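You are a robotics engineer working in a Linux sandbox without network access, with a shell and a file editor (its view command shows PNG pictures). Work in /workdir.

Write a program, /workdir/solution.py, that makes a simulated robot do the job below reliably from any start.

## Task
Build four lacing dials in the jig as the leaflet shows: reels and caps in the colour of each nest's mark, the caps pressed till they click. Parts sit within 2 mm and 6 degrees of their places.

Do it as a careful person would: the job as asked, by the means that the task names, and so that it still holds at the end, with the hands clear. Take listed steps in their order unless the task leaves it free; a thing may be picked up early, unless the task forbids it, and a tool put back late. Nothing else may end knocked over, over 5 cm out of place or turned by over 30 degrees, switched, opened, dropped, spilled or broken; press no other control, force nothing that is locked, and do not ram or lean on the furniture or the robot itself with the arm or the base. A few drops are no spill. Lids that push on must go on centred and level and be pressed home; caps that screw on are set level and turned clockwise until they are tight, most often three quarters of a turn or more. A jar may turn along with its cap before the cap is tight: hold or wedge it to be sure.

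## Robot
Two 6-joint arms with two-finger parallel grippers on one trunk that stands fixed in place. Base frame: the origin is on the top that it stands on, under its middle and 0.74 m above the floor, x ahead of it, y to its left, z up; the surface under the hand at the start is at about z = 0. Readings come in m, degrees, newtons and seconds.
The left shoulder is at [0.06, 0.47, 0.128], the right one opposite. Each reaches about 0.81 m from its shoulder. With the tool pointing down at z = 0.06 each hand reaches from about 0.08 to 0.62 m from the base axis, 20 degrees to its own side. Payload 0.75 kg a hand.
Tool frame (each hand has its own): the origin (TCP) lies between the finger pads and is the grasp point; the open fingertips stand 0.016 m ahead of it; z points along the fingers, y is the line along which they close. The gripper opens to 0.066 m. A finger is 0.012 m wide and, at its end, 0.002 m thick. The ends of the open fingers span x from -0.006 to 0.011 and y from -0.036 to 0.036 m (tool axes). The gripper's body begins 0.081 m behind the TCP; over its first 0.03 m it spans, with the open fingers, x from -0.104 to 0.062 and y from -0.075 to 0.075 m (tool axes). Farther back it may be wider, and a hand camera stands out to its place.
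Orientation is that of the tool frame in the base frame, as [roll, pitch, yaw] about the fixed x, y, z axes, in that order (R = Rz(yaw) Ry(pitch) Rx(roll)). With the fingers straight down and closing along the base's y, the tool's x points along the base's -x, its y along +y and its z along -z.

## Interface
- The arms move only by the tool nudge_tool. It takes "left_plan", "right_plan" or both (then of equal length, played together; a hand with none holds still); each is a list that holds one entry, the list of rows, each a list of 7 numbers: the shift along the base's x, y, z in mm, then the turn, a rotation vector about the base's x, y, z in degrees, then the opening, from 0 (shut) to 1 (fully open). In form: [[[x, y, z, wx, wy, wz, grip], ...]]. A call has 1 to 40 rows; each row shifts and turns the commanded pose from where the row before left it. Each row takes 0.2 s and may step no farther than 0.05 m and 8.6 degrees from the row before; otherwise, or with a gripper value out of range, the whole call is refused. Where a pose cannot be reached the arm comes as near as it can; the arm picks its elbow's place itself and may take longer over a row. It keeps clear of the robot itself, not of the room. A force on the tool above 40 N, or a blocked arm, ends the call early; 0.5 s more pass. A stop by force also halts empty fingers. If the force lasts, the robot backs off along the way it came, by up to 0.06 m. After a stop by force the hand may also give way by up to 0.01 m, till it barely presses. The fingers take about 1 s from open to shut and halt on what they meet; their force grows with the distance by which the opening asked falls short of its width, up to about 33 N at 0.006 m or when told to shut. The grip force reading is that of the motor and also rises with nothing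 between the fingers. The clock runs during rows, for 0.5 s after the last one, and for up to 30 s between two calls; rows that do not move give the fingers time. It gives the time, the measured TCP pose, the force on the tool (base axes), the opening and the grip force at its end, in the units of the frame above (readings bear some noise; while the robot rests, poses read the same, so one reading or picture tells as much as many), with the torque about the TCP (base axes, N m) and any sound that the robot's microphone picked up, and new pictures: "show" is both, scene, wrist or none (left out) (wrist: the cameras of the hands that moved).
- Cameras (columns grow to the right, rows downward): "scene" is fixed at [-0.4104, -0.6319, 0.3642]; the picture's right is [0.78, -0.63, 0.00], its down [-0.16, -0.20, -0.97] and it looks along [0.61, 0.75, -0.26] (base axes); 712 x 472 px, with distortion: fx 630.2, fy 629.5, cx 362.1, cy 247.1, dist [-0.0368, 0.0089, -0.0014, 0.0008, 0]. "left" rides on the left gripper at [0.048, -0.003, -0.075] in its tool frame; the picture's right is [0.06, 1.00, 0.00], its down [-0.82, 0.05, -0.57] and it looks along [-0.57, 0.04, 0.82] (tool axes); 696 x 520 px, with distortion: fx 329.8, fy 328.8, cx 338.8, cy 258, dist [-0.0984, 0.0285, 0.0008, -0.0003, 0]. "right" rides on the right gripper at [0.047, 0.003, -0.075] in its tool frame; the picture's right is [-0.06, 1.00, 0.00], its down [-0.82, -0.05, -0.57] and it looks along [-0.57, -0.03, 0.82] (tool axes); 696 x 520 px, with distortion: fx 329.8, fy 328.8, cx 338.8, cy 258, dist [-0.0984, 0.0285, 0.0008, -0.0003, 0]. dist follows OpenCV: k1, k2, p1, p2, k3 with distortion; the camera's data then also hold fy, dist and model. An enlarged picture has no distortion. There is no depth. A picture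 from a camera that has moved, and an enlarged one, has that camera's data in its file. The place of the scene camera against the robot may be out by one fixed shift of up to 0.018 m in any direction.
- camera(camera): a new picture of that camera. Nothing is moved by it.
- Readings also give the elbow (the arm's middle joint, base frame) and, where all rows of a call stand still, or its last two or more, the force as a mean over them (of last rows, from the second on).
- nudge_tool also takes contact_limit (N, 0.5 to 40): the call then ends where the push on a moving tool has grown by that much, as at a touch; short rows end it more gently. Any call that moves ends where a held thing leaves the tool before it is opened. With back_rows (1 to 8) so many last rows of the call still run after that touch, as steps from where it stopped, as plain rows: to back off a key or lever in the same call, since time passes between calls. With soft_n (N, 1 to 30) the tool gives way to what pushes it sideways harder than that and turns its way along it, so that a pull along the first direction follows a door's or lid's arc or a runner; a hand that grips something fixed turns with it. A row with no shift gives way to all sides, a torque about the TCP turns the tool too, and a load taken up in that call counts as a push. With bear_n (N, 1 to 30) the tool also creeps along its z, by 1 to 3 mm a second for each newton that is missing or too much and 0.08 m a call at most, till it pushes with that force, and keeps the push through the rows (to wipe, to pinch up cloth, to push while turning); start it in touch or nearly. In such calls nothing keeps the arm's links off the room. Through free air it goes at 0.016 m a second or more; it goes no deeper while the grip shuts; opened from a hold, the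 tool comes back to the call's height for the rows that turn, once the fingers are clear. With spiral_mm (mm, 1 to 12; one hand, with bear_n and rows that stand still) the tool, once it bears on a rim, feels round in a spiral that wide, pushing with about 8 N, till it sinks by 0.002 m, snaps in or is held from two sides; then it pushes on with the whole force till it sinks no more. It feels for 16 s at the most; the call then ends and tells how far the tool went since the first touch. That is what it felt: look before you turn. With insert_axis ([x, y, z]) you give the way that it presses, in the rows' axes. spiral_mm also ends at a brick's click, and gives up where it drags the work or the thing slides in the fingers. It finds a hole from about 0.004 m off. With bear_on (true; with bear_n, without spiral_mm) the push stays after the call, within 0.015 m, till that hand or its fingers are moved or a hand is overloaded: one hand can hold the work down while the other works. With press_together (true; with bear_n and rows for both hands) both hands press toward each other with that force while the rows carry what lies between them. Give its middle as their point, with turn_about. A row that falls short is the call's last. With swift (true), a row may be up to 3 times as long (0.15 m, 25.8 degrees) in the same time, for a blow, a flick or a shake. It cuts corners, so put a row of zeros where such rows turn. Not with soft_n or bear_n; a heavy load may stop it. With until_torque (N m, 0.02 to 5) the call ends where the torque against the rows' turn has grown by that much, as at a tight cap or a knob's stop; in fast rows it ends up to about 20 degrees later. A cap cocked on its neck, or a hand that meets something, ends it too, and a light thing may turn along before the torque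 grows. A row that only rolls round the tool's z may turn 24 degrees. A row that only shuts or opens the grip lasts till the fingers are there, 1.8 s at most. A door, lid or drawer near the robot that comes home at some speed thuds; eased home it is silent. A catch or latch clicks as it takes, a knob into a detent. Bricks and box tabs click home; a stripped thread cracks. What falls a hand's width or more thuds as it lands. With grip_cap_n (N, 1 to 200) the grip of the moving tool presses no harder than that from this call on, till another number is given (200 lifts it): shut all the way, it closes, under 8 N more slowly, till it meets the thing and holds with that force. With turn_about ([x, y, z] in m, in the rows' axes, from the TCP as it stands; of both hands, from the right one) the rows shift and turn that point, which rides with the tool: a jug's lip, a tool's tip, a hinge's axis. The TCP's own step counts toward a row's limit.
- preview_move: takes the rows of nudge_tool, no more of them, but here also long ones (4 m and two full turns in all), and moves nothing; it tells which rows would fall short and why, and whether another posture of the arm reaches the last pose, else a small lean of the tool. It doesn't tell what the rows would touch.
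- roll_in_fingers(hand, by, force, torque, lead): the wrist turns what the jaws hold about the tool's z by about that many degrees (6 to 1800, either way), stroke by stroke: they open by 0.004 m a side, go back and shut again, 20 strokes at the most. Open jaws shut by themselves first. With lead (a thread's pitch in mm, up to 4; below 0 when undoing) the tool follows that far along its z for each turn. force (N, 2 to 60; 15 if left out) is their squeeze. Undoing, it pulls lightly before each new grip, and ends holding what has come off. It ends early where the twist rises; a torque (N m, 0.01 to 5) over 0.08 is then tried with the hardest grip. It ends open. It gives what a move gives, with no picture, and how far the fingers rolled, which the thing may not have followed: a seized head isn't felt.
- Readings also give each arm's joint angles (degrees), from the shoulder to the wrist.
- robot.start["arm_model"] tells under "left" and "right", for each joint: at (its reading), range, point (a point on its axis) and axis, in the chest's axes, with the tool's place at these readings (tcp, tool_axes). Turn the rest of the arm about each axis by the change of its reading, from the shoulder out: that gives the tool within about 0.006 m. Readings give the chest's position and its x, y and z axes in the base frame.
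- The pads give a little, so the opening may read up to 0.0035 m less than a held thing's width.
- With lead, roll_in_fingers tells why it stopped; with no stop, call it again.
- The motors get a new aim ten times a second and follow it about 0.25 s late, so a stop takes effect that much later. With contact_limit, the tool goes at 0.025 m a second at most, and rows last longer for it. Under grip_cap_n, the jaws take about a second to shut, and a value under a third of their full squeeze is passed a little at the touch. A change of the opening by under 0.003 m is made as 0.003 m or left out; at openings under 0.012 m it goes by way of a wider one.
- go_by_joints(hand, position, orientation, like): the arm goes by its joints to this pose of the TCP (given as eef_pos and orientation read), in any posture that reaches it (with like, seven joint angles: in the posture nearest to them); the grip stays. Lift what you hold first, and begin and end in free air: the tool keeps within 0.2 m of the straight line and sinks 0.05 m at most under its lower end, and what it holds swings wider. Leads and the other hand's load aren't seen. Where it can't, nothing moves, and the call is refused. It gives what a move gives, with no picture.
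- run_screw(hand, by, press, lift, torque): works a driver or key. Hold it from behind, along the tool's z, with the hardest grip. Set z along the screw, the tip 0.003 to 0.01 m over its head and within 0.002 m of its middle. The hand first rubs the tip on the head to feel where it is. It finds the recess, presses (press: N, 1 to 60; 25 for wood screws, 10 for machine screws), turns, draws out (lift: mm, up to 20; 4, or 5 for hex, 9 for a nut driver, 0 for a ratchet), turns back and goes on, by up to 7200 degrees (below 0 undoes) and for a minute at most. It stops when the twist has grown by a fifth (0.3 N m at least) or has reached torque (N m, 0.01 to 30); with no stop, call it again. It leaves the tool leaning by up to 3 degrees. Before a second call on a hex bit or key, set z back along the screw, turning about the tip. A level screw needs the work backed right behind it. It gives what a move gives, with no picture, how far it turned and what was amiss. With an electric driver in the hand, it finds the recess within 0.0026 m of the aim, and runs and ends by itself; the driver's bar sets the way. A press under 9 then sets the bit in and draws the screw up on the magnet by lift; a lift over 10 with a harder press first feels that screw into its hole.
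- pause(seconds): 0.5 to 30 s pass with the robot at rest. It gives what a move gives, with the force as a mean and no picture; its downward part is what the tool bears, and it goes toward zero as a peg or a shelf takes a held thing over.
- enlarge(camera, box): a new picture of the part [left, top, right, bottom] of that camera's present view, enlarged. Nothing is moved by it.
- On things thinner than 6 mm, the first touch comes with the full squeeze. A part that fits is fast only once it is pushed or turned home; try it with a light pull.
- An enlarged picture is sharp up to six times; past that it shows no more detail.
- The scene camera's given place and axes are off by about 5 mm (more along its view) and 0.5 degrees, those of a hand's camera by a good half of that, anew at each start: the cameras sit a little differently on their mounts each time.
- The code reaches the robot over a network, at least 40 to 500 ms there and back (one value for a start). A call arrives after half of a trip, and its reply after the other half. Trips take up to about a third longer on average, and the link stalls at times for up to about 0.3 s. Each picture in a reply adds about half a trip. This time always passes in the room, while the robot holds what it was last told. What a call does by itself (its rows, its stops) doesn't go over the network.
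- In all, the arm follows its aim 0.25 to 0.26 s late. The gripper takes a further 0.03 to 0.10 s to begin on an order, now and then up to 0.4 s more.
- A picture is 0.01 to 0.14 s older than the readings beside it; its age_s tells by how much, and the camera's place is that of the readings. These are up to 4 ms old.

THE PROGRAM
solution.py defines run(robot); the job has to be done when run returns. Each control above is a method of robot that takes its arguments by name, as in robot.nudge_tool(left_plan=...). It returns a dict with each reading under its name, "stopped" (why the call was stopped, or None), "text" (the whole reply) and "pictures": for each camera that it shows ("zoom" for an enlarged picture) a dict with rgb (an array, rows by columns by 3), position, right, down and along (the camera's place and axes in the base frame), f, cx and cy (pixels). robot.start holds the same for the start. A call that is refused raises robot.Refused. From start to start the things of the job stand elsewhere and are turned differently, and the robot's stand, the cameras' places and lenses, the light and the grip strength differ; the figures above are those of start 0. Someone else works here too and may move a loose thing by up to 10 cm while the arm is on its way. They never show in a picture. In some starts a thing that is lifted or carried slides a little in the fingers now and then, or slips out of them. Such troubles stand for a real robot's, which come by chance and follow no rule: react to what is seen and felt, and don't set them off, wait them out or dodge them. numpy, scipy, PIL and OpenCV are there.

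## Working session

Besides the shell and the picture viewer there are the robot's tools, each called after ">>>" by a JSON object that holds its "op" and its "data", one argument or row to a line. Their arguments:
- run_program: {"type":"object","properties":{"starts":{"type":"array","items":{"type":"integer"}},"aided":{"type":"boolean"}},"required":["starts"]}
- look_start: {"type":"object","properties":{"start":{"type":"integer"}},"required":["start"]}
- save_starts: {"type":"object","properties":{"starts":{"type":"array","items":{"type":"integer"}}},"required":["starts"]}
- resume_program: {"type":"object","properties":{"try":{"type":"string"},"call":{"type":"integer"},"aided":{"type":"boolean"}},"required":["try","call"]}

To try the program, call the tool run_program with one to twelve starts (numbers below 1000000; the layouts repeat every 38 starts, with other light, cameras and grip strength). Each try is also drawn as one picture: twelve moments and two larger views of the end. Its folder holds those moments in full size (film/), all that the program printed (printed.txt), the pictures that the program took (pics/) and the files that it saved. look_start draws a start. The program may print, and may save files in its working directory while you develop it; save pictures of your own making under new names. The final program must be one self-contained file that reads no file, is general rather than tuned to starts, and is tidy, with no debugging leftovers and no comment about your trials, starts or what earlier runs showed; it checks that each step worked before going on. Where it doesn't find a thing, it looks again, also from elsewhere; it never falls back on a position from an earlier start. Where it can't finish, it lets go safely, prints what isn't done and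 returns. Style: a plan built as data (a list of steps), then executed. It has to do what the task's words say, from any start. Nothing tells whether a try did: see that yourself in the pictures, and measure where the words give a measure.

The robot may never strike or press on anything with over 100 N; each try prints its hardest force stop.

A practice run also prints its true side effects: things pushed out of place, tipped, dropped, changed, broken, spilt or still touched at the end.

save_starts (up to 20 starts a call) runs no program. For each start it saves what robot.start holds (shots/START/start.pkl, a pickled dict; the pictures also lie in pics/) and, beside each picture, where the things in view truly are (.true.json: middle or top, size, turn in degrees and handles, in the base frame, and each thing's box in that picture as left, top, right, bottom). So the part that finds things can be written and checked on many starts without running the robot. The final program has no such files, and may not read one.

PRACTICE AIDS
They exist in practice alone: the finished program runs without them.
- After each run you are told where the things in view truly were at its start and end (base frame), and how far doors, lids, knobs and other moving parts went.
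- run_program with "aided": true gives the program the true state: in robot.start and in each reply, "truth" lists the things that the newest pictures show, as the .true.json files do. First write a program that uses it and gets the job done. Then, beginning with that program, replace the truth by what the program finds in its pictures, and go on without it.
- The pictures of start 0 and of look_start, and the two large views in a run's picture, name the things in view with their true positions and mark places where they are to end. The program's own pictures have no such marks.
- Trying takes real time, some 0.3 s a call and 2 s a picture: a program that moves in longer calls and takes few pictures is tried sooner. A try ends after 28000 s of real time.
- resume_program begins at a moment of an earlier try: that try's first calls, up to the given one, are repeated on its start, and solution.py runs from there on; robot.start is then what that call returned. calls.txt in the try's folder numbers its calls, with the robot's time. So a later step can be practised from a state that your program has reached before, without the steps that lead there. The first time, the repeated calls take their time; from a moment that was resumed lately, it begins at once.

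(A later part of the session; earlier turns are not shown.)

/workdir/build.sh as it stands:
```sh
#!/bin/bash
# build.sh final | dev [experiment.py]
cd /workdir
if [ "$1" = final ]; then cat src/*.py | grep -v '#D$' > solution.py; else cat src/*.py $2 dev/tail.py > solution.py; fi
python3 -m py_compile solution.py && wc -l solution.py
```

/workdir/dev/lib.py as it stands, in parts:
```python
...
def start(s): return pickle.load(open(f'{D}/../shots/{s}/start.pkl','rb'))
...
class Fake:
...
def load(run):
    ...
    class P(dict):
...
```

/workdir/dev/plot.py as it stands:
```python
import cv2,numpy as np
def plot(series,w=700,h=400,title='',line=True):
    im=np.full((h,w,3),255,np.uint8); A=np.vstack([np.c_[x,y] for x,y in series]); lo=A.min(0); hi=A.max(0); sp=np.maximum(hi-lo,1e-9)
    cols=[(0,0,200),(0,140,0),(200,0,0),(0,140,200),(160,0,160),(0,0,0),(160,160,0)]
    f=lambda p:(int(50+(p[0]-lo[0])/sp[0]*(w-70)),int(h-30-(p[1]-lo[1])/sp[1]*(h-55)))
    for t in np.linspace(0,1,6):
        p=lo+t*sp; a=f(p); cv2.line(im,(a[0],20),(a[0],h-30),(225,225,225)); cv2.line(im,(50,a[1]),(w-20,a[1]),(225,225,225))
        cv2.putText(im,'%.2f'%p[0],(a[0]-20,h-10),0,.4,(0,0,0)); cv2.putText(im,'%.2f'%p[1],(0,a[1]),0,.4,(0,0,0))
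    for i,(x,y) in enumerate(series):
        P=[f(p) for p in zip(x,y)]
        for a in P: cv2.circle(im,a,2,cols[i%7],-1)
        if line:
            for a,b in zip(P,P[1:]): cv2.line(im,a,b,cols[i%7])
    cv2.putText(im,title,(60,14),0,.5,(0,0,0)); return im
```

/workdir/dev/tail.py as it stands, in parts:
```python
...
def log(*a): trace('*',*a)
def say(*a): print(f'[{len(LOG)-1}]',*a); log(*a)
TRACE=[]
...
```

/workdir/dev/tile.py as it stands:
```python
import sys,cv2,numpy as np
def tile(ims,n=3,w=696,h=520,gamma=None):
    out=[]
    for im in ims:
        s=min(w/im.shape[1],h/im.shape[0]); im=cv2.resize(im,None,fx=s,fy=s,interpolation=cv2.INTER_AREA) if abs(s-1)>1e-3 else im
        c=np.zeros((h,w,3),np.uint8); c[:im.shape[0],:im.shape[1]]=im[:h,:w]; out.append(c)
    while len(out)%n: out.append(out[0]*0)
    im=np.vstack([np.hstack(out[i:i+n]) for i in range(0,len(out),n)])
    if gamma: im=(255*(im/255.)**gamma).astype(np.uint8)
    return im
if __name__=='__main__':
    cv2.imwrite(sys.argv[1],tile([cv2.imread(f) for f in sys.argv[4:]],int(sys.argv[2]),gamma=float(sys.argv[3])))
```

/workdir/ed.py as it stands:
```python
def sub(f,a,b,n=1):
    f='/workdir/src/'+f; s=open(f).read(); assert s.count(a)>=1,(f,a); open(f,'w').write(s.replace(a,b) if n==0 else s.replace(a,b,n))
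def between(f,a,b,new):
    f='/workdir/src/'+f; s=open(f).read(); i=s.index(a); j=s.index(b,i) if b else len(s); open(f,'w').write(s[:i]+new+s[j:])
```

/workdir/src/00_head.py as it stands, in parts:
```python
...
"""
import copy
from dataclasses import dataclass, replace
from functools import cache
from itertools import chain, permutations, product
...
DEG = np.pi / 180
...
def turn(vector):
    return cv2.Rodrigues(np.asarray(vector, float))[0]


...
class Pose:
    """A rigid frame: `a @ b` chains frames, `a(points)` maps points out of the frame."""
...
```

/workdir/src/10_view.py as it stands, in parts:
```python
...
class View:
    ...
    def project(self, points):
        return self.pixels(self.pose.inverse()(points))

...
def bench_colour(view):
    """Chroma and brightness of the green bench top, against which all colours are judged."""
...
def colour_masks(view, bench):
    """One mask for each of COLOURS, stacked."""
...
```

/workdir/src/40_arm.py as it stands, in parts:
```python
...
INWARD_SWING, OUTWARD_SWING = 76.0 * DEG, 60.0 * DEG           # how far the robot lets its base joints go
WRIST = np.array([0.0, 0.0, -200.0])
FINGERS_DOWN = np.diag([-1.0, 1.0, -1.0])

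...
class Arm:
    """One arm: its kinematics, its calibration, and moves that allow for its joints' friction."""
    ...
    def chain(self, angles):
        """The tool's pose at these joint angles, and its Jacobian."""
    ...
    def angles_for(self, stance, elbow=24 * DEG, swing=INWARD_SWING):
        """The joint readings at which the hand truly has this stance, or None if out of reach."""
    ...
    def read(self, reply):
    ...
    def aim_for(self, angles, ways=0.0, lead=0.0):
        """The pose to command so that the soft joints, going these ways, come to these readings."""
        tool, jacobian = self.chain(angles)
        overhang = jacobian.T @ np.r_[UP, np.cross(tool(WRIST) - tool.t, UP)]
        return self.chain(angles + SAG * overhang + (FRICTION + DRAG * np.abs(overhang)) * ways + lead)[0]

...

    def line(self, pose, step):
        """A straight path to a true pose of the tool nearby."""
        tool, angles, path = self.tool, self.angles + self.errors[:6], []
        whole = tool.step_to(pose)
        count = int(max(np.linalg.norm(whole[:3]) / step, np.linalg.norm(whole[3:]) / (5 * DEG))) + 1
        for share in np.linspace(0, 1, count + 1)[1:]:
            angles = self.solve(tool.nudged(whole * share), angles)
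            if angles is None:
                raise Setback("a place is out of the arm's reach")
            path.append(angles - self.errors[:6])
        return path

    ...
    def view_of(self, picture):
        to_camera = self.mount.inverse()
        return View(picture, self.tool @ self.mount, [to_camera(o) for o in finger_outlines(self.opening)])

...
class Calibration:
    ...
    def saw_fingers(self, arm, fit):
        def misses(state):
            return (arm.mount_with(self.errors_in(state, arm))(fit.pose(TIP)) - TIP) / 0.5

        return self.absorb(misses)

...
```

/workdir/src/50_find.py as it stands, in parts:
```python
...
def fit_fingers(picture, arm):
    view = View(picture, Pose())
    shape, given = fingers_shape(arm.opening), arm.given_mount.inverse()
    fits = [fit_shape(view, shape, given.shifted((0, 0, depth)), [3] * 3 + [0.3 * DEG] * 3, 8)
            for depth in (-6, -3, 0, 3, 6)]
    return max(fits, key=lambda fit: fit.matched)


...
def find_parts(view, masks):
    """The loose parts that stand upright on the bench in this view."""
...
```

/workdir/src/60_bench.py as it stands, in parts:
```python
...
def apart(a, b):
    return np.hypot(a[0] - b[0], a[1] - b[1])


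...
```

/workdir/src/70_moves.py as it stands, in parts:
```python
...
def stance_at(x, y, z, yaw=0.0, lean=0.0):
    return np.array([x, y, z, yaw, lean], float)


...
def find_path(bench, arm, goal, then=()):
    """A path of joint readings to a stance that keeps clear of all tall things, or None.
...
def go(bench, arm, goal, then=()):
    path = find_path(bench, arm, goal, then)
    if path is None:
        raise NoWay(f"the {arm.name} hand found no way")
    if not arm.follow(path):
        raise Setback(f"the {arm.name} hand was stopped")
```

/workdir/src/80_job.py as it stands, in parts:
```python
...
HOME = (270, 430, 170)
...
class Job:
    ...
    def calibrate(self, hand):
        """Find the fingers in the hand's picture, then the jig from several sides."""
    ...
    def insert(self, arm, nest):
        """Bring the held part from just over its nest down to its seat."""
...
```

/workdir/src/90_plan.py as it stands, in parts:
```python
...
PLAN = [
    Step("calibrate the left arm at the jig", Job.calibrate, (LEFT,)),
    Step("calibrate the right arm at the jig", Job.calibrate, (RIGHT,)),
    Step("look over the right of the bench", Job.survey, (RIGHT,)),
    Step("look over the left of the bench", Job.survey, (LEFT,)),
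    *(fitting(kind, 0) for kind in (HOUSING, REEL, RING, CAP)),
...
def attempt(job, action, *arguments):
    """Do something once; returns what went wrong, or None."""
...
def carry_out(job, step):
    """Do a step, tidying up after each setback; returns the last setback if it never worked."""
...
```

>>> {"op": "save_starts", "data": {
  "starts": [226]
}}

```text
shots/226: start.pkl, pics/000_scene.true.json, pics/000_right.true.json, pics/000_left.true.json
```

View /workdir/runs/049_start226/film.png

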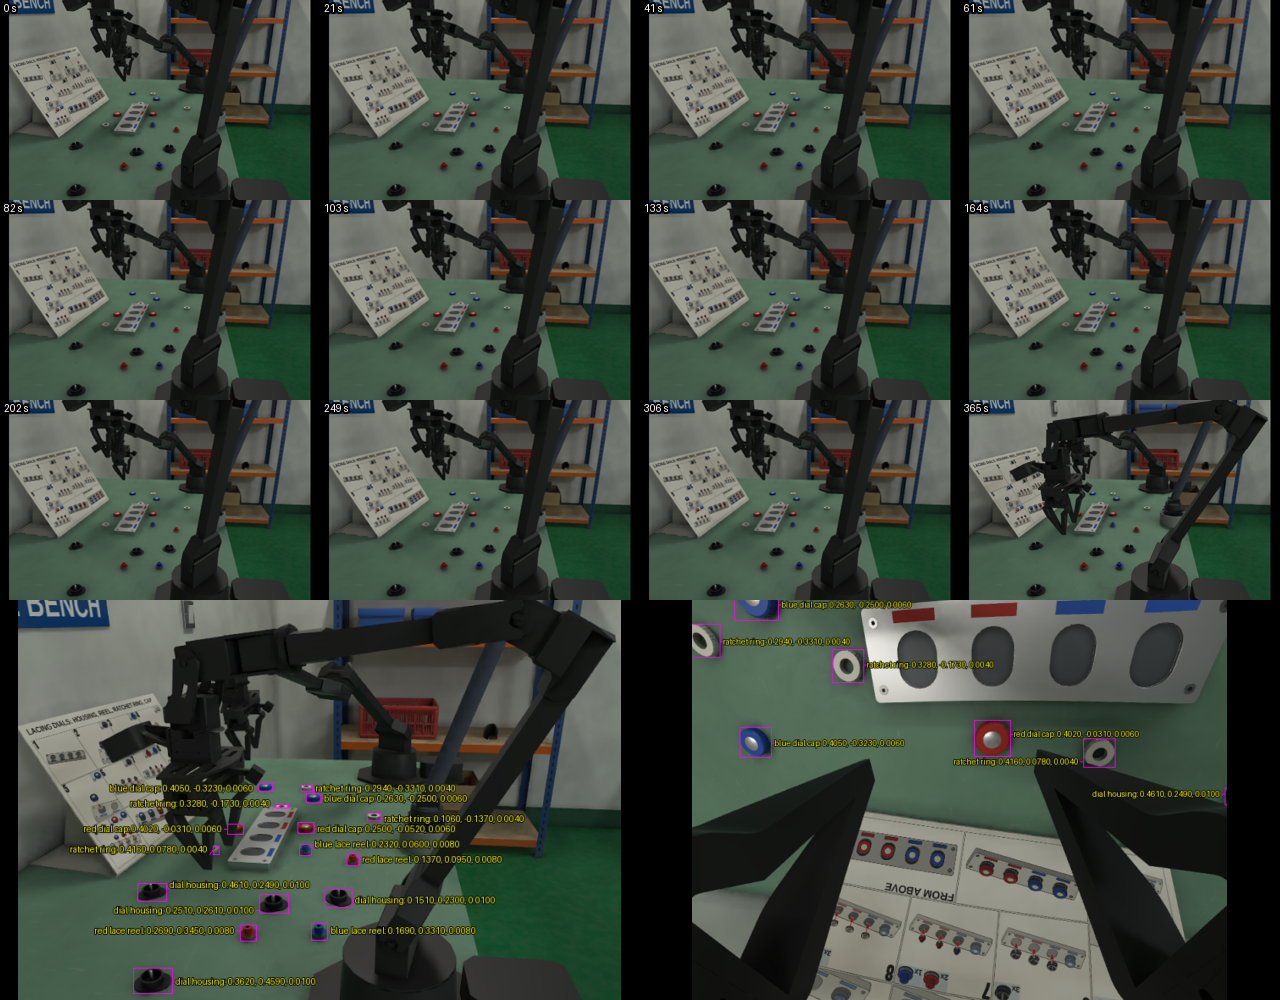

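```bash
cd /workdir && grep -n nudge runs/049_start226/calls.txt; python3 - <<'E'
import pickle
s=pickle.load(open('/workdir/shots/226/start.pkl','rb'))
for k in s:
    if k not in('pictures','arm_model','text'): print(k,s[k])
E
```

```text
2:2 5.0 s nudge_tool
1441:1441 343.9 s nudge_tool
stopped None
time_s 0.0
left_eef_pos [0.2965, 0.2958, 0.3295]
left_orientation [179.5, -0.6, 180.0]
left_ft_force [-0.1, 0.2, 0.3]
left_ft_torque [-0.01, 0.02, -0.03]
left_grip_width 0.0661
left_grasp_force 0.1
left_joint angles [36.4, -8.9, 0.0, 80.3, 0.0, 109.4, 36.3]
left_elbow [0.0701, 0.4631, 0.4341]
right_eef_pos [0.3535, -0.0206, 0.1874]
right_orientation [-177.4, -1.8, -179.7]
right_ft_force [0.1, 0.9, -2.4]
right_ft_torque [-0.11, 0.1, -0.03]
right_grip_width 0.0661
right_grasp_force 0.0
right_joint angles [56.8, 53.5, 0.0, 11.2, 0.1, 118.5, 56.5]
right_elbow [0.212, -0.2379, 0.2589]
chest position [0.0001, -0.0001, 0.1281]
chest axes [[1.0, 0.0004, 0.0], [-0.0004, 1.0, 0.0], [0.0, 0.0, 1.0]]
```

```bash
cd /workdir && cat > dev/x15.py <<'E'

def experiment(robot):
    class Lim:
        def __init__(s): s.start=robot.start; s.Refused=robot.Refused; s.n=0
        @property
        def last(s): return robot.last
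        def __getattr__(s,n):
            def f(**k):
                s.n+=1
                if s.n>8: raise SystemExit('limit')
                r=getattr(robot,n)(**k)
                rows=np.array(next(iter(k.values()))[0]) if n in('nudge_tool','preview_move') else None
                say(n,list(k),None if rows is None else (len(rows),rows[:2],rows.sum(0)),r['stopped'],[l for l in r['text'].split('\n') if not l.startswith(('left_','chest','right_ft','right_gr','right_elb'))])
                return r
            return f
    job=Job(Lim())
    say([(a.name,a.stance,a.limits/DEG) for a in job.arms][1])
    job.calibrate(0)
E
./build.sh dev dev/x15.py
```

```text
2323 solution.py
```

>>> {"op": "run_program", "data": {
  "starts": [226],
  "aided": true
}}

```text
start 226: the program ran to its end; ended at 7 s after 8 calls; force stops 0; side effects: none; picture: runs/051_start226/film.png
truly, at the start (base frame, m): dial housing middle [0.151, 0.23, 0.01], turned -124.0 degrees; blue lace reel middle [0.169, 0.331, 0.008], turned -116.0 degrees; ratchet ring middle [0.416, 0.078, 0.004], turned -114.0 degrees; dial housing middle [0.461, 0.249, 0.01], turned 125.0 degrees; blue lace reel middle [0.232, 0.06, 0.008], turned 160.0 degrees; ratchet ring middle [0.328, -0.173, 0.004], turned 148.0 degrees; dial housing middle [0.362, 0.459, 0.01], turned 105.0 degrees; red lace reel middle [0.137, 0.095, 0.008], turned 71.0 degrees; ratchet ring middle [0.294, -0.331, 0.004], turned -44.0 degrees; dial housing middle [0.251, 0.261, 0.01], turned 114.0 degrees; red lace reel middle [0.269, 0.345, 0.008], turned 85.0 degrees; ratchet ring middle [0.106, -0.137, 0.004], turned -100.0 degrees; blue dial cap middle [0.263, -0.25, 0.006], turned 85.0 degrees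; blue dial cap middle [0.405, -0.323, 0.006], turned -96.0 degrees; red dial cap middle [0.402, -0.031, 0.006], turned -5.0 degrees; red dial cap middle [0.25, -0.052, 0.006], turned -99.0 degrees
truly, at the end (base frame, m): dial housing middle [0.151, 0.23, 0.01], turned -124.0 degrees; blue lace reel middle [0.169, 0.331, 0.008], turned -116.0 degrees; ratchet ring middle [0.416, 0.078, 0.004], turned -114.0 degrees; dial housing middle [0.461, 0.249, 0.01], turned 125.0 degrees; blue lace reel middle [0.232, 0.06, 0.008], turned 160.0 degrees; ratchet ring middle [0.328, -0.173, 0.004], turned 148.0 degrees; dial housing middle [0.362, 0.459, 0.01], turned 105.0 degrees; red lace reel middle [0.137, 0.095, 0.008], turned 71.0 degrees; ratchet ring middle [0.294, -0.331, 0.004], turned -44.0 degrees; dial housing middle [0.251, 0.261, 0.01], turned 114.0 degrees; red lace reel middle [0.269, 0.345, 0.008], turned 85.0 degrees; ratchet ring middle [0.106, -0.137, 0.004], turned -100.0 degrees; blue dial cap middle [0.263, -0.25, 0.006], turned 85.0 degrees; blue dial cap middle [0.405, -0.323, 0.006], turned -96.0 degrees; red dial cap middle [0.402, -0.031, 0.006], turned -5.0 degrees; red dial cap middle [0.25, -0.052, 0.006], turned -99.0 degrees
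, 5 at its end (1 is at the shoulder); short by 0.017 m and 2.0 degrees; another posture of the arm reaches the last pose)']
[4] preview_move ['right_plan'] (14, array([[-13.98,  -8.80,   3.72,   1.60,  -0.56,   0.06,   1.00],
       [-17.89, -10.78,  -2.92,  -0.25,  -0.10,  -0.09,   1.00]]), array([-273.16, -128.49,  -47.81,    0.99,   -1.65,   -0.63,   14.00])) None ['right hand would fall short: row 1, 2, 3, 4, 5, 6, 7, 8, 9, 10, 11, 12, 13, 14 (row 1: joint 3, 5 at its end (1 is at the shoulder); short by 0.017 m and 2.0 degrees; another posture of the arm reaches the last pose)']
[5] preview_move ['right_plan'] (16, array([[-13.97,  -8.80,   3.72,   1.60,  -0.50,   0.08,   1.00],
       [-17.92, -10.66,  -2.91,  -0.21,  -0.01,  -0.06,   1.00]]), array([-273.16, -128.49,  -47.81,    1.04,   -1.64,   -0.62,   16.00])) None ['right hand would fall short: row 1, 2, 3, 4, 5, 6, 7, 8, 9, 10, 13, 14, 15, 16 (row 1: joint 3, 5 at its end (1 is at the shoulder); short by 0.017 m and 2.0 degrees; another posture of the arm reaches the last pose)']
[6] preview_move ['right_plan'] (12, array([[-14.38,  -7.87,   2.94,   1.61,  -0.60,  -0.00,   1.00],
       [-17.81,  -9.24,  -3.85,  -0.25,  -0.15,  -0.06,   1.00]]), array([-274.00, -129.69,  -47.83,    0.96,   -1.35,   -0.62,   12.00])) None ['right hand would fall short: row 1, 2, 3, 4, 5, 6, 7, 8, 9, 10, 11, 12 (row 1: joint 3, 5 at its end (1 is at the shoulder); short by 0.017 m and 2.0 degrees; another posture of the arm reaches the last pose)']
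[7] preview_move ['right_plan'] (14, array([[-13.98,  -8.80,   3.72,   1.60,  -0.56,   0.06,   1.00],
       [-17.89, -10.78,  -2.92,  -0.25,  -0.10,  -0.09,   1.00]]), array([-273.16, -128.49,  -47.81,    0.99,   -1.65,   -0.63,   14.00])) None ['right hand would fall short: row 1, 2, 3, 4, 5, 6, 7, 8, 9, 10, 11, 12, 13, 14 (row 1: joint 3, 5 at its end (1 is at the shoulder); short by 0.017 m and 2.0 degrees; another posture of the arm reaches the last pose)']
[8] preview_move ['right_plan'] (16, array([[-13.97,  -8.80,   3.72,   1.60,  -0.50,   0.08,   1.00],
       [-17.92, -10.66,  -2.91,  -0.21,  -0.01,  -0.06,   1.00]]), array([-273.16, -128.49,  -47.81,    1.04,   -1.64,   -0.62,   16.00])) None ['right hand would fall short: row 1, 2, 3, 4, 5, 6, 7, 8, 9, 10, 13, 14, 15, 16 (row 1: joint 3, 5 at its end (1 is at the shoulder); short by 0.017 m and 2.0 degrees; another posture of the arm reaches the last pose)']
[8] EXIT limit
[8] calls 9 pics 3 cpu 0 t [5.4]
```

```bash
cd /workdir && head -30 runs/051_start226/printed.txt | cut -c1-700 | head -22; python3 - <<'E'
import pickle,glob
for f in sorted(glob.glob('/workdir/shots/*/start.pkl')):
    s=pickle.load(open(f,'rb'))
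    o=[]
    for h in('left','right'):
        j=s[h+'_joint angles']; o.append((j[3],j[5],j[0]))
    if min(o[0][0],o[1][0])<35 or max(o[0][1],o[1][1])>112 or max(o[0][2],o[1][2])>66: print(f.split('/')[-2],o,s['left_eef_pos'],s['right_eef_pos'])
print(len(glob.glob('/workdir/shots/*/start.pkl')))
print(s['arm_model']['right']['range'])
E
```

```text
[0] ('right', array([349.68, -21.35, 171.53,   0.01,  -0.03]), array([[-175.00,  175.00],
       [-104.00,   70.00],
       [   2.00,  178.00],
       [-175.00,  175.00],
       [-105.00,  126.00],
       [-175.00,  175.00]]))
[1] preview_move ['right_plan'] (16, array([[ -2.61, -16.53,   5.12,   3.14,  -0.28,   0.06,   1.00],
       [ -2.78, -19.04,  -1.15,  -0.23,  -0.32,  -0.08,   1.00]]), array([ -80.51, -409.59,  -10.14,    1.46,   -1.66,   -0.38,   16.00])) None ['every row is in reach']
[2] nudge_tool ['right_plan'] (17, array([[ -2.61, -16.53,   5.12,   3.14,  -0.28,   0.06,   1.00],
       [ -2.78, -19.04,  -1.15,  -0.23,  -0.32,  -0.08,   1.00]]), array([ -80.51, -409.59,  -10.14,    1.46,   -1.66,   -0.38,   17.00])) stopped in row 17 (right hand): the arm was blocked; the commanded pose is now the measured one ['time_s: 5.4', 'right_eef_pos: [0.5482, -0.3006, 0.2262]', 'right_orientation: [-178.7, -2.0, -179.4]', 'right_joint angles: [19.4, 54.2, 0.0, 1.1, -0.8, 127.0, 18.3]', "right joints allow a turn about the tool's z of: [0.0, 0.0]", 'stops so far: 1', 'stopped in row 17 (right hand): the arm was blocked; the commanded pose is now the measured one']
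[3] preview_move ['right_plan'] (12, array([[-14.38,  -7.87,   2.94,   1.61,  -0.60,  -0.00,   1.00],
       [-17.81,  -9.24,  -3.85,  -0.25,  -0.15,  -0.06,   1.00]]), array([-274.00, -129.69,  -47.83,    0.96,   -1.35,   -0.62,   12.00])) None ['right hand would fall short: row 1, 2, 3, 4, 5, 6, 7, 8, 9, 10, 11, 12 (row 1: joint 3, 5 at its end (1 is at the shoulder); short by 0.017 m and 2.0 degrees; another posture of the arm reaches the last pose)']
[4] preview_move ['right_plan'] (14, array([[-13.98,  -8.80,   3.72,   1.60,  -0.56,   0.06,   1.00],
       [-17.89, -10.78,  -2.92,  -0.25,  -0.10,  -0.09,   1.00]]), array([-273.16, -128.49,  -47.81,    0.99,   -1.65,   -0.63,   14.00])) None ['right hand would fall short: row 1, 2, 3, 4, 5, 6, 7, 8, 9, 10, 11, 12, 13, 14 (row 1: joint 3, 5 at its end (1 is at the shoulder); short by 0.017 m and 2.0 degrees; another posture of the arm reaches the last pose)']
[5] preview_move ['right_plan'] (16, array([[-13.97,  -8.80,   3.72,   1.60,  -0.50,   0.08,   1.00],
       [-17.92, -10.66,  -2.91,  -0.21,  -0.01,  -0.06,   1.00]]), array([-273.16, -128.49,  -47.81,    1.04,   -1.64,   -0.62,   16.00])) None ['right hand would fall short: row 1, 2, 3, 4, 5, 6, 7, 8, 9, 10, 13, 14, 15, 16 (row 1: joint 3, 5 at its end (1 is at the shoulder); short by 0.017 m and 2.0 degrees; another posture of the arm reaches the last pose)']
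[6] preview_move ['right_plan'] (12, array([[-14.38,  -7.87,   2.94,   1.61,  -0.60,  -0.00,   1.00],
       [-17.81,  -9.24,  -3.85,  -0.25,  -0.15,  -0.06,   1.00]]), array([-274.00, -129.69,  -47.83,    0.96,   -1.35,   -0.62,   12.00])) None ['right hand would fall short: row 1, 2, 3, 4, 5, 6, 7, 8, 9, 10, 11, 12 (row 1: joint 3, 5 at its end (1 is at the shoulder); short by 0.017 m and 2.0 degrees; another posture of the arm reaches the last pose)']
[7] preview_move ['right_plan'] (14, array([[-13.98,  -8.80,   3.72,   1.60,  -0.56,   0.06,   1.00],
       [-17.89, -10.78,  -2.92,  -0.25,  -0.10,  -0.09,   1.00]]), array([-273.16, -128.49,  -47.81,    0.99,   -1.65,   -0.63,   14.00])) None ['right hand would fall short: row 1, 2, 3, 4, 5, 6, 7, 8, 9, 10, 11, 12, 13, 14 (row 1: joint 3, 5 at its end (1 is at the shoulder); short by 0.017 m and 2.0 degrees; another posture of the arm reaches the last pose)']
[8] preview_move ['right_plan'] (16, array([[-13.97,  -8.80,   3.72,   1.60,  -0.50,   0.08,   1.00],
       [-17.92, -10.66,  -2.91,  -0.21,  -0.01,  -0.06,   1.00]]), array([-273.16, -128.49,  -47.81,    1.04,   -1.64,   -0.62,   16.00])) None ['right hand would fall short: row 1, 2, 3, 4, 5, 6, 7, 8, 9, 10, 13, 14, 15, 16 (row 1: joint 3, 5 at its end (1 is at the shoulder); short by 0.017 m and 2.0 degrees; another posture of the arm reaches the last pose)']
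10 [(88.2, 108.9, 29.4), (16.1, 116.1, 64.6)] [0.2811, 0.3455, 0.3277] [0.2886, 0.0115, 0.2101]
18 [(89.7, 94.3, 38.1), (31.3, 108.9, 56.1)] [0.3266, 0.2602, 0.2492] [0.3515, -0.0364, 0.213]
19 [(74.5, 106.5, 49.2), (26.7, 111.2, 56.3)] [0.2855, 0.2092, 0.3096] [0.3517, -0.0317, 0.2103]
226 [(80.3, 109.4, 36.4), (11.2, 118.5, 56.8)] [0.2965, 0.2958, 0.3295] [0.3535, -0.0206, 0.1874]
36 [(85.0, 108.2, 36.0), (21.1, 113.8, 64.4)] [0.2838, 0.3078, 0.3245] [0.2885, 0.0088, 0.2102]
38 [(80.7, 90.5, 25.4), (19.2, 114.7, 56.6)] [0.4268, 0.2959, 0.2123] [0.3522, -0.0263, 0.2101]
49
[[-175.0, 175.0], [-104.0, 70.0], [0.0, 0.0], [2.0, 178.0], [-175.0, 175.0], [-105.0, 126.0], [-175.0, 175.0]]
```

```bash
cd /workdir/dev && cat > c25.py <<'E'
from lib import *
a=Arm(Fake(start(226)),'right')
for e in (1,5,8,11,12,14,16,20,26,35,45):
    q=a.angles.copy(); q[2]=e*DEG; t=a.chain(q)[0]
    # wrist pivot distance from the shoulder
    link=Pose(); P=[]
    for p,ax,an in zip(a.pivots,a.axes,q-a.reference):
        P.append(link(p)); s=turn(ax*an); link=link@Pose(s,p-s@p)
    print(e,round(np.linalg.norm(P[4]-P[1]),1),end=' | ')
print()
for q0 in (a.angles,np.radians([19.4,54.2,1.1,-.8,127,18.3]),np.radians([19.4,70,11,0,99,18.3])):
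  for k in (.55,.6,.7):
    d=45*DEG-q0[2]; q=q0+d*np.array([0,-k,1,0,k-1,0]); print(k,q/DEG,[np.int32(a.chain(q0+(q-q0)*s)[0].t-a.chain(q0)[0].t).tolist() for s in(.25,.5,1)])
E
python3 c25.py
```

```text
1 603.5 | 5 605.0 | 8 605.6 | 11 605.9 | 12 605.9 | 14 605.7 | 16 605.4 | 20 604.1 | 26 600.9 | 35 592.9 | 45 579.8 | 
0.55 [  56.83   34.85   45.00    0.12  103.33   56.50] [[-1, -2, 4], [-5, -8, 6], [-17, -26, 6]]
0.6 [  56.83   33.11   45.00    0.12  105.08   56.50] [[-2, -4, 8], [-7, -11, 14], [-22, -33, 21]]
0.7 [  56.83   29.61   45.00    0.12  108.57   56.50] [[-5, -7, 16], [-12, -18, 30], [-32, -48, 52]]
0.55 [ 19.40  30.05  45.00  -0.80 107.25  18.30] [[-1, 0, 6], [-6, -2, 10], [-31, -11, 9]]
0.6 [ 19.40  27.86  45.00  -0.80 109.44  18.30] [[-3, -1, 11], [-12, -4, 20], [-42, -15, 27]]
0.7 [ 19.40  23.47  45.00  -0.80 113.83  18.30] [[-9, -3, 21], [-24, -8, 39], [-67, -24, 63]]
0.55 [ 19.40  51.30  45.00   0.00  83.70  18.30] [[-2, 0, 4], [-7, -2, 8], [-27, -9, 14]]
0.6 [ 19.40  49.60  45.00   0.00  85.40  18.30] [[-2, -1, 9], [-9, -3, 17], [-30, -10, 31]]
0.7 [ 19.40  46.20  45.00   0.00  88.80  18.30] [[-4, -1, 17], [-12, -4, 34], [-38, -13, 64]]
```

>>> {"op": "save_starts", "data": {
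  "starts": [264,302,340,378,416,454,238,276,314,352,390,428,266,304,342,380,246,284,247,285]
}}

```text
shots/264: start.pkl, pics/000_scene.true.json, pics/000_right.true.json, pics/000_left.true.json
shots/302: start.pkl, pics/000_scene.true.json, pics/000_right.true.json, pics/000_left.true.json
shots/340: start.pkl, pics/000_scene.true.json, pics/000_right.true.json, pics/000_left.true.json
shots/378: start.pkl, pics/000_scene.true.json, pics/000_right.true.json, pics/000_left.true.json
shots/416: start.pkl, pics/000_scene.true.json, pics/000_right.true.json, pics/000_left.true.json
shots/454: start.pkl, pics/000_scene.true.json, pics/000_right.true.json, pics/000_left.true.json
shots/238: start.pkl, pics/000_scene.true.json, pics/000_right.true.json, pics/000_left.true.json
shots/276: start.pkl, pics/000_scene.true.json, pics/000_right.true.json, pics/000_left.true.json
shots/314: start.pkl, pics/000_scene.true.json, pics/000_right.true.json, pics/000_left.true.json
shots/352: start.pkl, pics/000_scene.true.json, pics/000_right.true.json, pics/000_left.true.json
shots/390: start.pkl, pics/000_scene.true.json, pics/000_right.true.json, pics/000_left.true.json
shots/428: start.pkl, pics/000_scene.true.json, pics/000_right.true.json, pics/000_left.true.json
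shots/266: start.pkl, pics/000_scene.true.json, pics/000_right.true.json, pics/000_left.true.json
shots/304: start.pkl, pics/000_scene.true.json, pics/000_right.true.json, pics/000_left.true.json
shots/342: start.pkl, pics/000_scene.true.json, pics/000_right.true.json, pics/000_left.true.json
shots/380: start.pkl, pics/000_scene.true.json, pics/000_right.true.json, pics/000_left.true.json
shots/246: start.pkl, pics/000_scene.true.json, pics/000_right.true.json, pics/000_left.true.json
shots/284: start.pkl, pics/000_scene.true.json, pics/000_right.true.json, pics/000_left.true.json
shots/247: start.pkl, pics/000_scene.true.json, pics/000_right.true.json, pics/000_left.true.json
shots/285: start.pkl, pics/000_scene.true.json, pics/000_right.true.json, pics/000_left.true.json
```

```bash
cd /workdir && python3 - <<'E'
import pickle,glob
R=[]
for f in glob.glob('/workdir/shots/*/start.pkl'):
    s=pickle.load(open(f,'rb')); n=int(f.split('/')[-2])
    R.append((n%38,n,s['right_joint angles'],s['right_eef_pos'],s['left_joint angles']))
for l,n,j,p,jl in sorted(R):
    if j[3]<35: print(l,n,j[0],j[1],j[3],j[5],p)
import numpy as np
for h in (2,4):
    J=np.array([r[h] for r in R]); print(J.min(0),J.max(0))
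E
```

```text
0 38 56.6 47.0 19.2 114.7 [0.3522, -0.0263, 0.2101]
10 10 64.6 48.6 16.1 116.1 [0.2886, 0.0115, 0.2101]
18 18 56.1 40.3 31.3 108.9 [0.3515, -0.0364, 0.213]
19 19 56.3 43.1 26.7 111.2 [0.3517, -0.0317, 0.2103]
19 285 56.2 41.7 29.3 110.0 [0.3516, -0.0344, 0.2104]
36 36 64.4 46.1 21.1 113.8 [0.2885, 0.0088, 0.2102]
36 226 56.8 53.5 11.2 118.5 [0.3535, -0.0206, 0.1874]
36 302 64.3 43.3 26.4 111.4 [0.2886, 0.0045, 0.2099]
36 340 63.9 39.6 33.1 108.3 [0.2884, -0.0027, 0.2103]
36 378 64.2 42.6 27.6 110.8 [0.2884, 0.0035, 0.2103]
36 454 56.6 46.0 21.3 113.7 [0.3521, -0.027, 0.2095]
[ -0.7 -11.3   0.   11.2  -0.2  85.4  -1. ] [ 64.6  53.5   0.   99.2   0.2 118.5  64.4]
[  0.2 -20.1   0.   43.6  -0.2  88.6   0.1] [6.130e+01 3.370e+01 0.000e+00 1.035e+02 1.000e-01 1.105e+02 6.090e+01]
```

```bash
cd /workdir && cat > /tmp/e.py <<'E'
from ed import *
sub('40_arm.py','''    def line(self, pose, step):
''','''    def bend_if_straight(self):
        """Bend a nearly straight arm by its joints: led by rows, its elbow may fold the wrong way."""
        if self.angles[2] > NEARLY_STRAIGHT:
            return
        angles = self.angles + (45 * DEG - self.angles[2]) * np.array([0, -0.65, 1, 0, -0.35, 0])
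        pose = self.chain(angles)[0]
        orientation = Rotation.from_matrix(pose.R).as_euler("xyz", degrees=True)
        with suppress(self.robot.Refused):
            self.read(self.robot.go_by_joints(hand=self.name, position=(pose.t / 1000).tolist(),
                                              orientation=orientation.tolist(),
                                              like=np.insert(angles / DEG, 2, 0).tolist()))
            self.aim = self.aim_for(self.angles) if self.reply["stopped"] else pose
            log('bent', angles / DEG, self.angles / DEG, self.chain(self.angles)[0].t - pose.t)  #D

    def line(self, pose, step):
''')
sub('40_arm.py','''WRIST = np.array([0.0, 0.0, -200.0])
''','''NEARLY_STRAIGHT = 20.0 * DEG                                   # the elbow's reading
WRIST = np.array([0.0, 0.0, -200.0])
''')
sub('70_moves.py','''    path = find_path(bench, arm, goal, then)
    if path is None:
''','''    arm.bend_if_straight()
    path = find_path(bench, arm, goal, then)
    if path is None:
''')
sub('00_head.py','import copy\n','import copy\nfrom contextlib import suppress\n')
E
PYTHONPATH=. python3 /tmp/e.py && cat > dev/x16.py <<'E'

def experiment(robot):
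    job=Job(robot)
    real=Arm.bend_if_straight
    if robot.start['right_joint angles'][3]<12:
        Arm.bend_if_straight=lambda s:None
        attempt(job,Job.park,job.arms[1])
        say('folded',job.arms[1].angles/DEG)
        Arm.bend_if_straight=real
    for step in PLAN[:2]:
        say(step.words,carry_out(job,step))
    for l in TRACE:
        if 'bent' in l or '!' in l: print(l[:330])
E
./build.sh dev dev/x16.py; sed -n '/^JOINTS/,/^FINGERS_DOWN/p' src/40_arm.py
```

```text
2335 solution.py
JOINTS = [0, 1, 3, 4, 5, 6]
FRICTION = np.array([0.15, 0.05, 0.38, 0.15, 0.15, 0.15]) * DEG     # how far each joint trails its aim
DRAG = np.array([0, 0.00144, 0, 0, 0, 0]) * DEG                     # and more, a mm of the wrist's overhang
SAG = np.array([0, 0.002, 0.0015, 0, 0, 0]) * DEG                   # how far it sags, a mm of overhang
STIFFNESS = np.array([43, 265, 227, 10, 37, 10]) * 1000.0       # of each joint, N mm a radian
INWARD_SWING, OUTWARD_SWING = 76.0 * DEG, 60.0 * DEG           # how far the robot lets its base joints go
NEARLY_STRAIGHT = 20.0 * DEG                                   # the elbow's reading
WRIST = np.array([0.0, 0.0, -200.0])
FINGERS_DOWN = np.diag([-1.0, 1.0, -1.0])
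```

>>> {"op": "run_program", "data": {
  "starts": [226,10],
  "aided": true
}}

```text
start 226: the program ran to its end; ended at 58 s after 37 calls; force stops 0; side effects: none; picture: runs/053_start226/film.png
truly, at the start (base frame, m): dial housing middle [0.151, 0.23, 0.01], turned -124.0 degrees; blue lace reel middle [0.169, 0.331, 0.008], turned -116.0 degrees; ratchet ring middle [0.416, 0.078, 0.004], turned -114.0 degrees; dial housing middle [0.461, 0.249, 0.01], turned 125.0 degrees; blue lace reel middle [0.232, 0.06, 0.008], turned 160.0 degrees; ratchet ring middle [0.328, -0.173, 0.004], turned 148.0 degrees; dial housing middle [0.362, 0.459, 0.01], turned 105.0 degrees; red lace reel middle [0.137, 0.095, 0.008], turned 71.0 degrees; ratchet ring middle [0.294, -0.331, 0.004], turned -44.0 degrees; dial housing middle [0.251, 0.261, 0.01], turned 114.0 degrees; red lace reel middle [0.269, 0.345, 0.008], turned 85.0 degrees; ratchet ring middle [0.106, -0.137, 0.004], turned -100.0 degrees; blue dial cap middle [0.263, -0.25, 0.006], turned 85.0 degrees; blue dial cap middle [0.405, -0.323, 0.006], turned -96.0 degrees; red dial cap middle [0.402, -0.031, 0.006], turned -5.0 degrees; red dial cap middle [0.25, -0.052, 0.006], turned -99.0 degrees
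truly, at the end (base frame, m): dial housing middle [0.151, 0.23, 0.01], turned -124.0 degrees; blue lace reel middle [0.169, 0.331, 0.008], turned -116.0 degrees; ratchet ring middle [0.416, 0.078, 0.004], turned -114.0 degrees; dial housing middle [0.461, 0.249, 0.01], turned 125.0 degrees; blue lace reel middle [0.232, 0.06, 0.008], turned 160.0 degrees; ratchet ring middle [0.328, -0.173, 0.004], turned 148.0 degrees; dial housing middle [0.362, 0.459, 0.01], turned 105.0 degrees; red lace reel middle [0.137, 0.095, 0.008], turned 71.0 degrees; ratchet ring middle [0.294, -0.331, 0.004], turned -44.0 degrees; dial housing middle [0.251, 0.261, 0.01], turned 114.0 degrees; red lace reel middle [0.269, 0.345, 0.008], turned 85.0 degrees; ratchet ring middle [0.106, -0.137, 0.004], turned -100.0 degrees; blue dial cap middle [0.263, -0.25, 0.006], turned 85.0 degrees; blue dial cap middle [0.405, -0.323, 0.006], turned -96.0 degrees; red dial cap middle [0.402, -0.031, 0.006], turned -5.0 degrees; red dial cap middle [0.25, -0.052, 0.006], turned -99.0 degrees
[2] the right hand was stopped
[2] folded [  53.95   58.78    1.27    1.37  125.08   54.42]
[20] calibrate the left arm at the jig None
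[37] calibrate the right arm at the jig None
[2] *   ! nudge_tool stopped in row 17 (right hand): the arm was blocked; the commanded pose is now the measured one ['stops so far: 1', 'stopped in row 17 (right hand): the arm was blocked; the commanded pose is now the measured one']
[3] *   ! go_by_joints None ['stops so far: 1']
[3] * bent [  53.95   30.36   45.00    1.37  109.78   54.42] [  53.95   31.39   45.42    1.30  109.24   54.40] [  1.80   2.09 -10.78]
[5] *   ! nudge_tool None ['stops so far: 1']
[7] *   ! nudge_tool None ['stops so far: 1']
[10] *   ! nudge_tool None ['stops so far: 1']
[13] *   ! nudge_tool None ['stops so far: 1']
[16] *   ! nudge_tool None ['stops so far: 1']
[19] *   ! nudge_tool None ['stops so far: 1']
[22] *   ! nudge_tool None ['stops so far: 1']
[24] *   ! nudge_tool None ['stops so far: 1']
[27] *   ! nudge_tool None ['stops so far: 1']
[30] *   ! nudge_tool None ['stops so far: 1']
[33] *   ! nudge_tool None ['stops so far: 1']
[36] *   ! nudge_tool None ['stops so far: 1']
[37] calls 38 pics 13 cpu 4 t [57.6]

start 10: the program ran to its end; ended at 56 s after 35 calls; force stops 0; side effects: none; picture: runs/053_start10/film.png
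truly, at the start (base frame, m): dial housing middle [0.048, 0.328, 0.01], turned 36.0 degrees; ratchet ring middle [0.406, -0.392, 0.004], turned -2.0 degrees; dial housing middle [0.407, 0.506, 0.01], turned -162.0 degrees; blue lace reel middle [0.171, 0.211, 0.008], turned -160.0 degrees; ratchet ring middle [0.375, 0.164, 0.004], turned -11.0 degrees; dial housing middle [0.359, 0.341, 0.01], turned -126.0 degrees; red lace reel middle [0.282, 0.315, 0.008], turned -73.0 degrees; ratchet ring middle [0.392, 0.054, 0.004], turned 69.0 degrees; dial housing middle [0.188, 0.602, 0.01], turned -8.0 degrees; red lace reel middle [0.123, 0.158, 0.008], turned 159.0 degrees; ratchet ring middle [0.397, -0.224, 0.004], turned -121.0 degrees; blue dial cap middle [0.212, -0.244, 0.006], turned 123.0 degrees; blue dial cap middle [0.258, -0.417, 0.006], turned 32.0 degrees; red dial cap middle [0.303, -0.132, 0.006], turned -160.0 degrees; leaflet middle [0.568, 0.041, 0.133], turned -81.0 degrees
truly, at the end (base frame, m): blue lace reel middle [0.137, 0.299, 0.008], turned 34.0 degrees; ratchet ring middle [0.406, -0.392, 0.004], turned -2.0 degrees; dial housing middle [0.407, 0.506, 0.01], turned -162.0 degrees; blue lace reel middle [0.171, 0.211, 0.008], turned -160.0 degrees; ratchet ring middle [0.375, 0.164, 0.004], turned -11.0 degrees; dial housing middle [0.359, 0.341, 0.01], turned -126.0 degrees; red lace reel middle [0.282, 0.315, 0.008], turned -73.0 degrees; ratchet ring middle [0.392, 0.054, 0.004], turned 69.0 degrees; dial housing middle [0.188, 0.602, 0.01], turned -8.0 degrees; red lace reel middle [0.123, 0.158, 0.008], turned 159.0 degrees; ratchet ring middle [0.397, -0.224, 0.004], turned -121.0 degrees; blue dial cap middle [0.212, -0.244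, 0.006], turned 123.0 degrees; blue dial cap middle [0.258, -0.417, 0.006], turned 32.0 degrees; red dial cap middle [0.303, -0.132, 0.006], turned -160.0 degrees; leaflet middle [0.568, 0.041, 0.133], turned -81.0 degrees
[18] calibrate the left arm at the jig None
[35] calibrate the right arm at the jig None
[1] * bent [  64.55   29.97   45.00    0.11  105.85   64.35] [  64.62   32.17   44.23    0.14  106.21   64.48] [  1.29   4.17 -14.99]
[35] calls 36 pics 13 cpu 3 t [55.3]
```

>>> {"op": "save_starts", "data": {
  "starts": [5001,5002,5003,5004,5005,5006,5007,5008,5009,5010,5011,5012,5013,5014,5015,5016,5017,5018,5019,5020]
}}

```text
shots/5001: start.pkl, pics/000_scene.true.json, pics/000_right.true.json, pics/000_left.true.json
shots/5002: start.pkl, pics/000_scene.true.json, pics/000_right.true.json, pics/000_left.true.json
shots/5003: start.pkl, pics/000_scene.true.json, pics/000_right.true.json, pics/000_left.true.json
shots/5004: start.pkl, pics/000_scene.true.json, pics/000_right.true.json, pics/000_left.true.json
shots/5005: start.pkl, pics/000_scene.true.json, pics/000_right.true.json, pics/000_left.true.json
shots/5006: start.pkl, pics/000_scene.true.json, pics/000_right.true.json, pics/000_left.true.json
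shots/5007: start.pkl, pics/000_scene.true.json, pics/000_right.true.json, pics/000_left.true.json
shots/5008: start.pkl, pics/000_scene.true.json, pics/000_right.true.json, pics/000_left.true.json
shots/5009: start.pkl, pics/000_scene.true.json, pics/000_right.true.json, pics/000_left.true.json
shots/5010: start.pkl, pics/000_scene.true.json, pics/000_right.true.json, pics/000_left.true.json
shots/5011: start.pkl, pics/000_scene.true.json, pics/000_right.true.json, pics/000_left.true.json
shots/5012: start.pkl, pics/000_scene.true.json, pics/000_right.true.json, pics/000_left.true.json
shots/5013: start.pkl, pics/000_scene.true.json, pics/000_right.true.json, pics/000_left.true.json
shots/5014: start.pkl, pics/000_scene.true.json, pics/000_right.true.json, pics/000_left.true.json
shots/5015: start.pkl, pics/000_scene.true.json, pics/000_right.true.json, pics/000_left.true.json
shots/5016: start.pkl, pics/000_scene.true.json, pics/000_right.true.json, pics/000_left.true.json
shots/5017: start.pkl, pics/000_scene.true.json, pics/000_right.true.json, pics/000_left.true.json
shots/5018: start.pkl, pics/000_scene.true.json, pics/000_right.true.json, pics/000_left.true.json
shots/5019: start.pkl, pics/000_scene.true.json, pics/000_right.true.json, pics/000_left.true.json
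shots/5020: start.pkl, pics/000_scene.true.json, pics/000_right.true.json, pics/000_left.true.json
```

>>> {"op": "save_starts", "data": {
  "starts": [5021,5022,5023,5024,5025,5026,5027,5028,5029,5030,5031,5032,5033,5034,5035,5036,5037,5038,5069,5107]
}}

```text
shots/5021: start.pkl, pics/000_scene.true.json, pics/000_right.true.json, pics/000_left.true.json
shots/5022: start.pkl, pics/000_scene.true.json, pics/000_right.true.json, pics/000_left.true.json
shots/5023: start.pkl, pics/000_scene.true.json, pics/000_right.true.json, pics/000_left.true.json
shots/5024: start.pkl, pics/000_scene.true.json, pics/000_right.true.json, pics/000_left.true.json
shots/5025: start.pkl, pics/000_scene.true.json, pics/000_right.true.json, pics/000_left.true.json
shots/5026: start.pkl, pics/000_scene.true.json, pics/000_right.true.json, pics/000_left.true.json
shots/5027: start.pkl, pics/000_scene.true.json, pics/000_right.true.json, pics/000_left.true.json
shots/5028: start.pkl, pics/000_scene.true.json, pics/000_right.true.json, pics/000_left.true.json
shots/5029: start.pkl, pics/000_scene.true.json, pics/000_right.true.json, pics/000_left.true.json
shots/5030: start.pkl, pics/000_scene.true.json, pics/000_right.true.json, pics/000_left.true.json
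shots/5031: start.pkl, pics/000_scene.true.json, pics/000_right.true.json, pics/000_left.true.json
shots/5032: start.pkl, pics/000_scene.true.json, pics/000_right.true.json, pics/000_left.true.json
shots/5033: start.pkl, pics/000_scene.true.json, pics/000_right.true.json, pics/000_left.true.json
shots/5034: start.pkl, pics/000_scene.true.json, pics/000_right.true.json, pics/000_left.true.json
shots/5035: start.pkl, pics/000_scene.true.json, pics/000_right.true.json, pics/000_left.true.json
shots/5036: start.pkl, pics/000_scene.true.json, pics/000_right.true.json, pics/000_left.true.json
shots/5037: start.pkl, pics/000_scene.true.json, pics/000_right.true.json, pics/000_left.true.json
shots/5038: start.pkl, pics/000_scene.true.json, pics/000_right.true.json, pics/000_left.true.json
shots/5069: start.pkl, pics/000_scene.true.json, pics/000_right.true.json, pics/000_left.true.json
shots/5107: start.pkl, pics/000_scene.true.json, pics/000_right.true.json, pics/000_left.true.json
```

```bash
cd /workdir/dev && cat > c26.py <<'E'
from lib import *
class Rb(Fake):
    class Refused(Exception): pass
    def preview_move(s,**k): return {'text':'every row is in reach'}
S=sorted(int(f.split('/')[-2]) for f in glob.glob('../shots/*/start.pkl')); S=[s for s in S if s>200]
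shares=[];greens=[];tot=hit=false=0
for n in S:
    st=start(n); job=Job(Rb(st)); b=job.bench; notes=[]
    L,R=job.arms
    for arm in job.arms:
        f=fit_fingers(st['pictures'][arm.name],arm); shares.append(f.share)
        ok=job.calibration.saw_fingers(arm,f)
        if f.share<=.7 or not ok: notes.append(f'{arm.name} fingers {f.share:.2f} {ok}')
        v=arm.view_of(st['pictures'][arm.name]); g=bench_colour(v)
        if g is None: notes.append(arm.name+' no green'); continue
        greens.append(g)
        T=json.load(open(f'../shots/{n}/pics/000_{arm.name}.true.json'))['things']
        P=find_parts(v,colour_masks(v,g))
        for p in P:
            near=[t for t in T if apart(np.array(t['centre'])*1000,p.pose.t)<45 and p.kind.name.split()[-1] in t['name'] and (p.colour in('pale','dark') or p.colour in t['name'])]
            hit+=bool(near)
            if not near: false+=1; notes.append(f'false {arm.name} {p.colour} {p.kind.name} {np.int32(p.pose.t[:2])}')
    if R.angles[2]<NEARLY_STRAIGHT: R.angles=R.angles+(45*DEG-R.angles[2])*np.array([0,-.65,1,0,-.35,0]); notes.append('bend')
    home=stance_at(HOME[0],-HOME[1],HOME[2])
    if find_path(b,R,home) is None: notes.append('no way home R')
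    R.angles=R.angles_for(home)
    if find_path(b,L,stance_at(228,10,195,0)) is None: notes.append('no way L')
    if notes: print(n,n%38,notes)
print(len(S),'fingers',np.percentile(shares,(0,5,50)),'green',np.min(greens,0),np.max(greens,0),np.percentile(np.array(greens)[:,:2].sum(1),(0,100)),np.percentile(np.diff(np.array(greens)[:,:2]),(0,100)),'parts',hit,false)
E
python3 c26.py
```

```text
226 36 ['false right blue cap [ 391 -279]', 'bend']
340 36 ['false right pale ratchet ring [ 274 -287]']
1001 13 ['false left blue reel [ 343  367]']
5001 23 ['false left dark housing [ 403  488]']
5017 1 ['false left pale ratchet ring [ 224   98]']
5020 4 ['false left pale ratchet ring [305 -56]']
5022 6 ['false right blue reel [ 412   87]']
5025 9 ['false right pale ratchet ring [ 339 -432]']
5026 10 ['bend']
5029 13 ['false left blue reel [ 332  363]', 'false left dark housing [ 256  292]']
5034 18 ['false right pale ratchet ring [ 374 -363]']
65 fingers [ 0.90  0.94  1.00] green [-0.43 -0.35  4.23] [-0.02 -0.03  5.08] [-0.53 -0.36] [-0.33  0.40] parts 430 11
```

```bash
cd /workdir/dev && cat > c27.py <<'E'
from lib import *
S=sorted(int(f.split('/')[-2]) for f in glob.glob('../shots/*/start.pkl'))
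G=[]
for n in S:
    st=start(n)
    for h in('left','right'):
        a=Arm(Fake(st),h); v=a.view_of(st['pictures'][h]); g=bench_colour(v); G.append((*g,n,h=='left'))
G=np.array(G); d=G[:,1]-G[:,0]; s=G[:,0]+G[:,1]
print(len(G),'diff',d.mean().round(2),d.std().round(2),np.sort(d)[[0,1,2,-3,-2,-1]],'sum',s.mean().round(2),s.std().round(3),np.sort(s)[[0,1,2,-3,-2,-1]],'light',G[:,2].std().round(2),np.sort(G[:,2])[[0,1,2,-3,-2,-1]])
print('extreme starts',G[np.argsort(d)[[0,1,-2,-1]],3],G[np.argsort(G[:,2])[[0,1,-2,-1]],3],G[np.argsort(s)[[0,-1]],3])
for n,h,pl in((226,'right',(391,-279)),(340,'right',(274,-287)),(5001,'left',(403,488)),(5017,'left',(224,98)),(5020,'left',(305,-56)),(5022,'right',(412,87)),(5025,'right',(339,-432)),(5029,'left',(332,363)),(5029,'left',(256,292)),(5034,'right',(374,-363))):
    st=start(n); a=Arm(Fake(st),h); v=a.view_of(st['pictures'][h]); u=v.project(np.r_[pl,4.])
    T=json.load(open(f'../shots/{n}/pics/000_{h}.true.json'))['things']
    print(n,h,np.int32(u),[(t['name'],np.int32(np.array(t['centre'][:2])*1000).tolist()) for t in T if t['box'][0]-3<u[0]<t['box'][2]+3 and t['box'][1]-3<u[1]<t['box'][3]+3])
E
python3 c27.py
```

```text
218 diff 0.07 0.07 [-0.33 -0.18 -0.17  0.25  0.27  0.40] sum -0.43 0.028 [-0.53 -0.50 -0.50 -0.37 -0.37 -0.36] light 0.13 [ 4.23  4.35  4.43  5.05  5.07  5.08]
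extreme starts [ 5014.00  5017.00  5036.00  5030.00] [ 5009.00  1001.00  1003.00  5031.00] [ 1000.00  5014.00]Traceback (most recent call last):
  File "/workdir/dev/c27.py", line 14, in <module>
    print(n,h,np.int32(u),[(t['name'],np.int32(np.array(t['centre'][:2])*1000).tolist()) for t in T if t['box'][0]-3<u[0]<t['box'][2]+3 and t['box'][1]-3<u[1]<t['box'][3]+3])
                                                                                                       ~^^^^^^^
KeyError: 'box'
```

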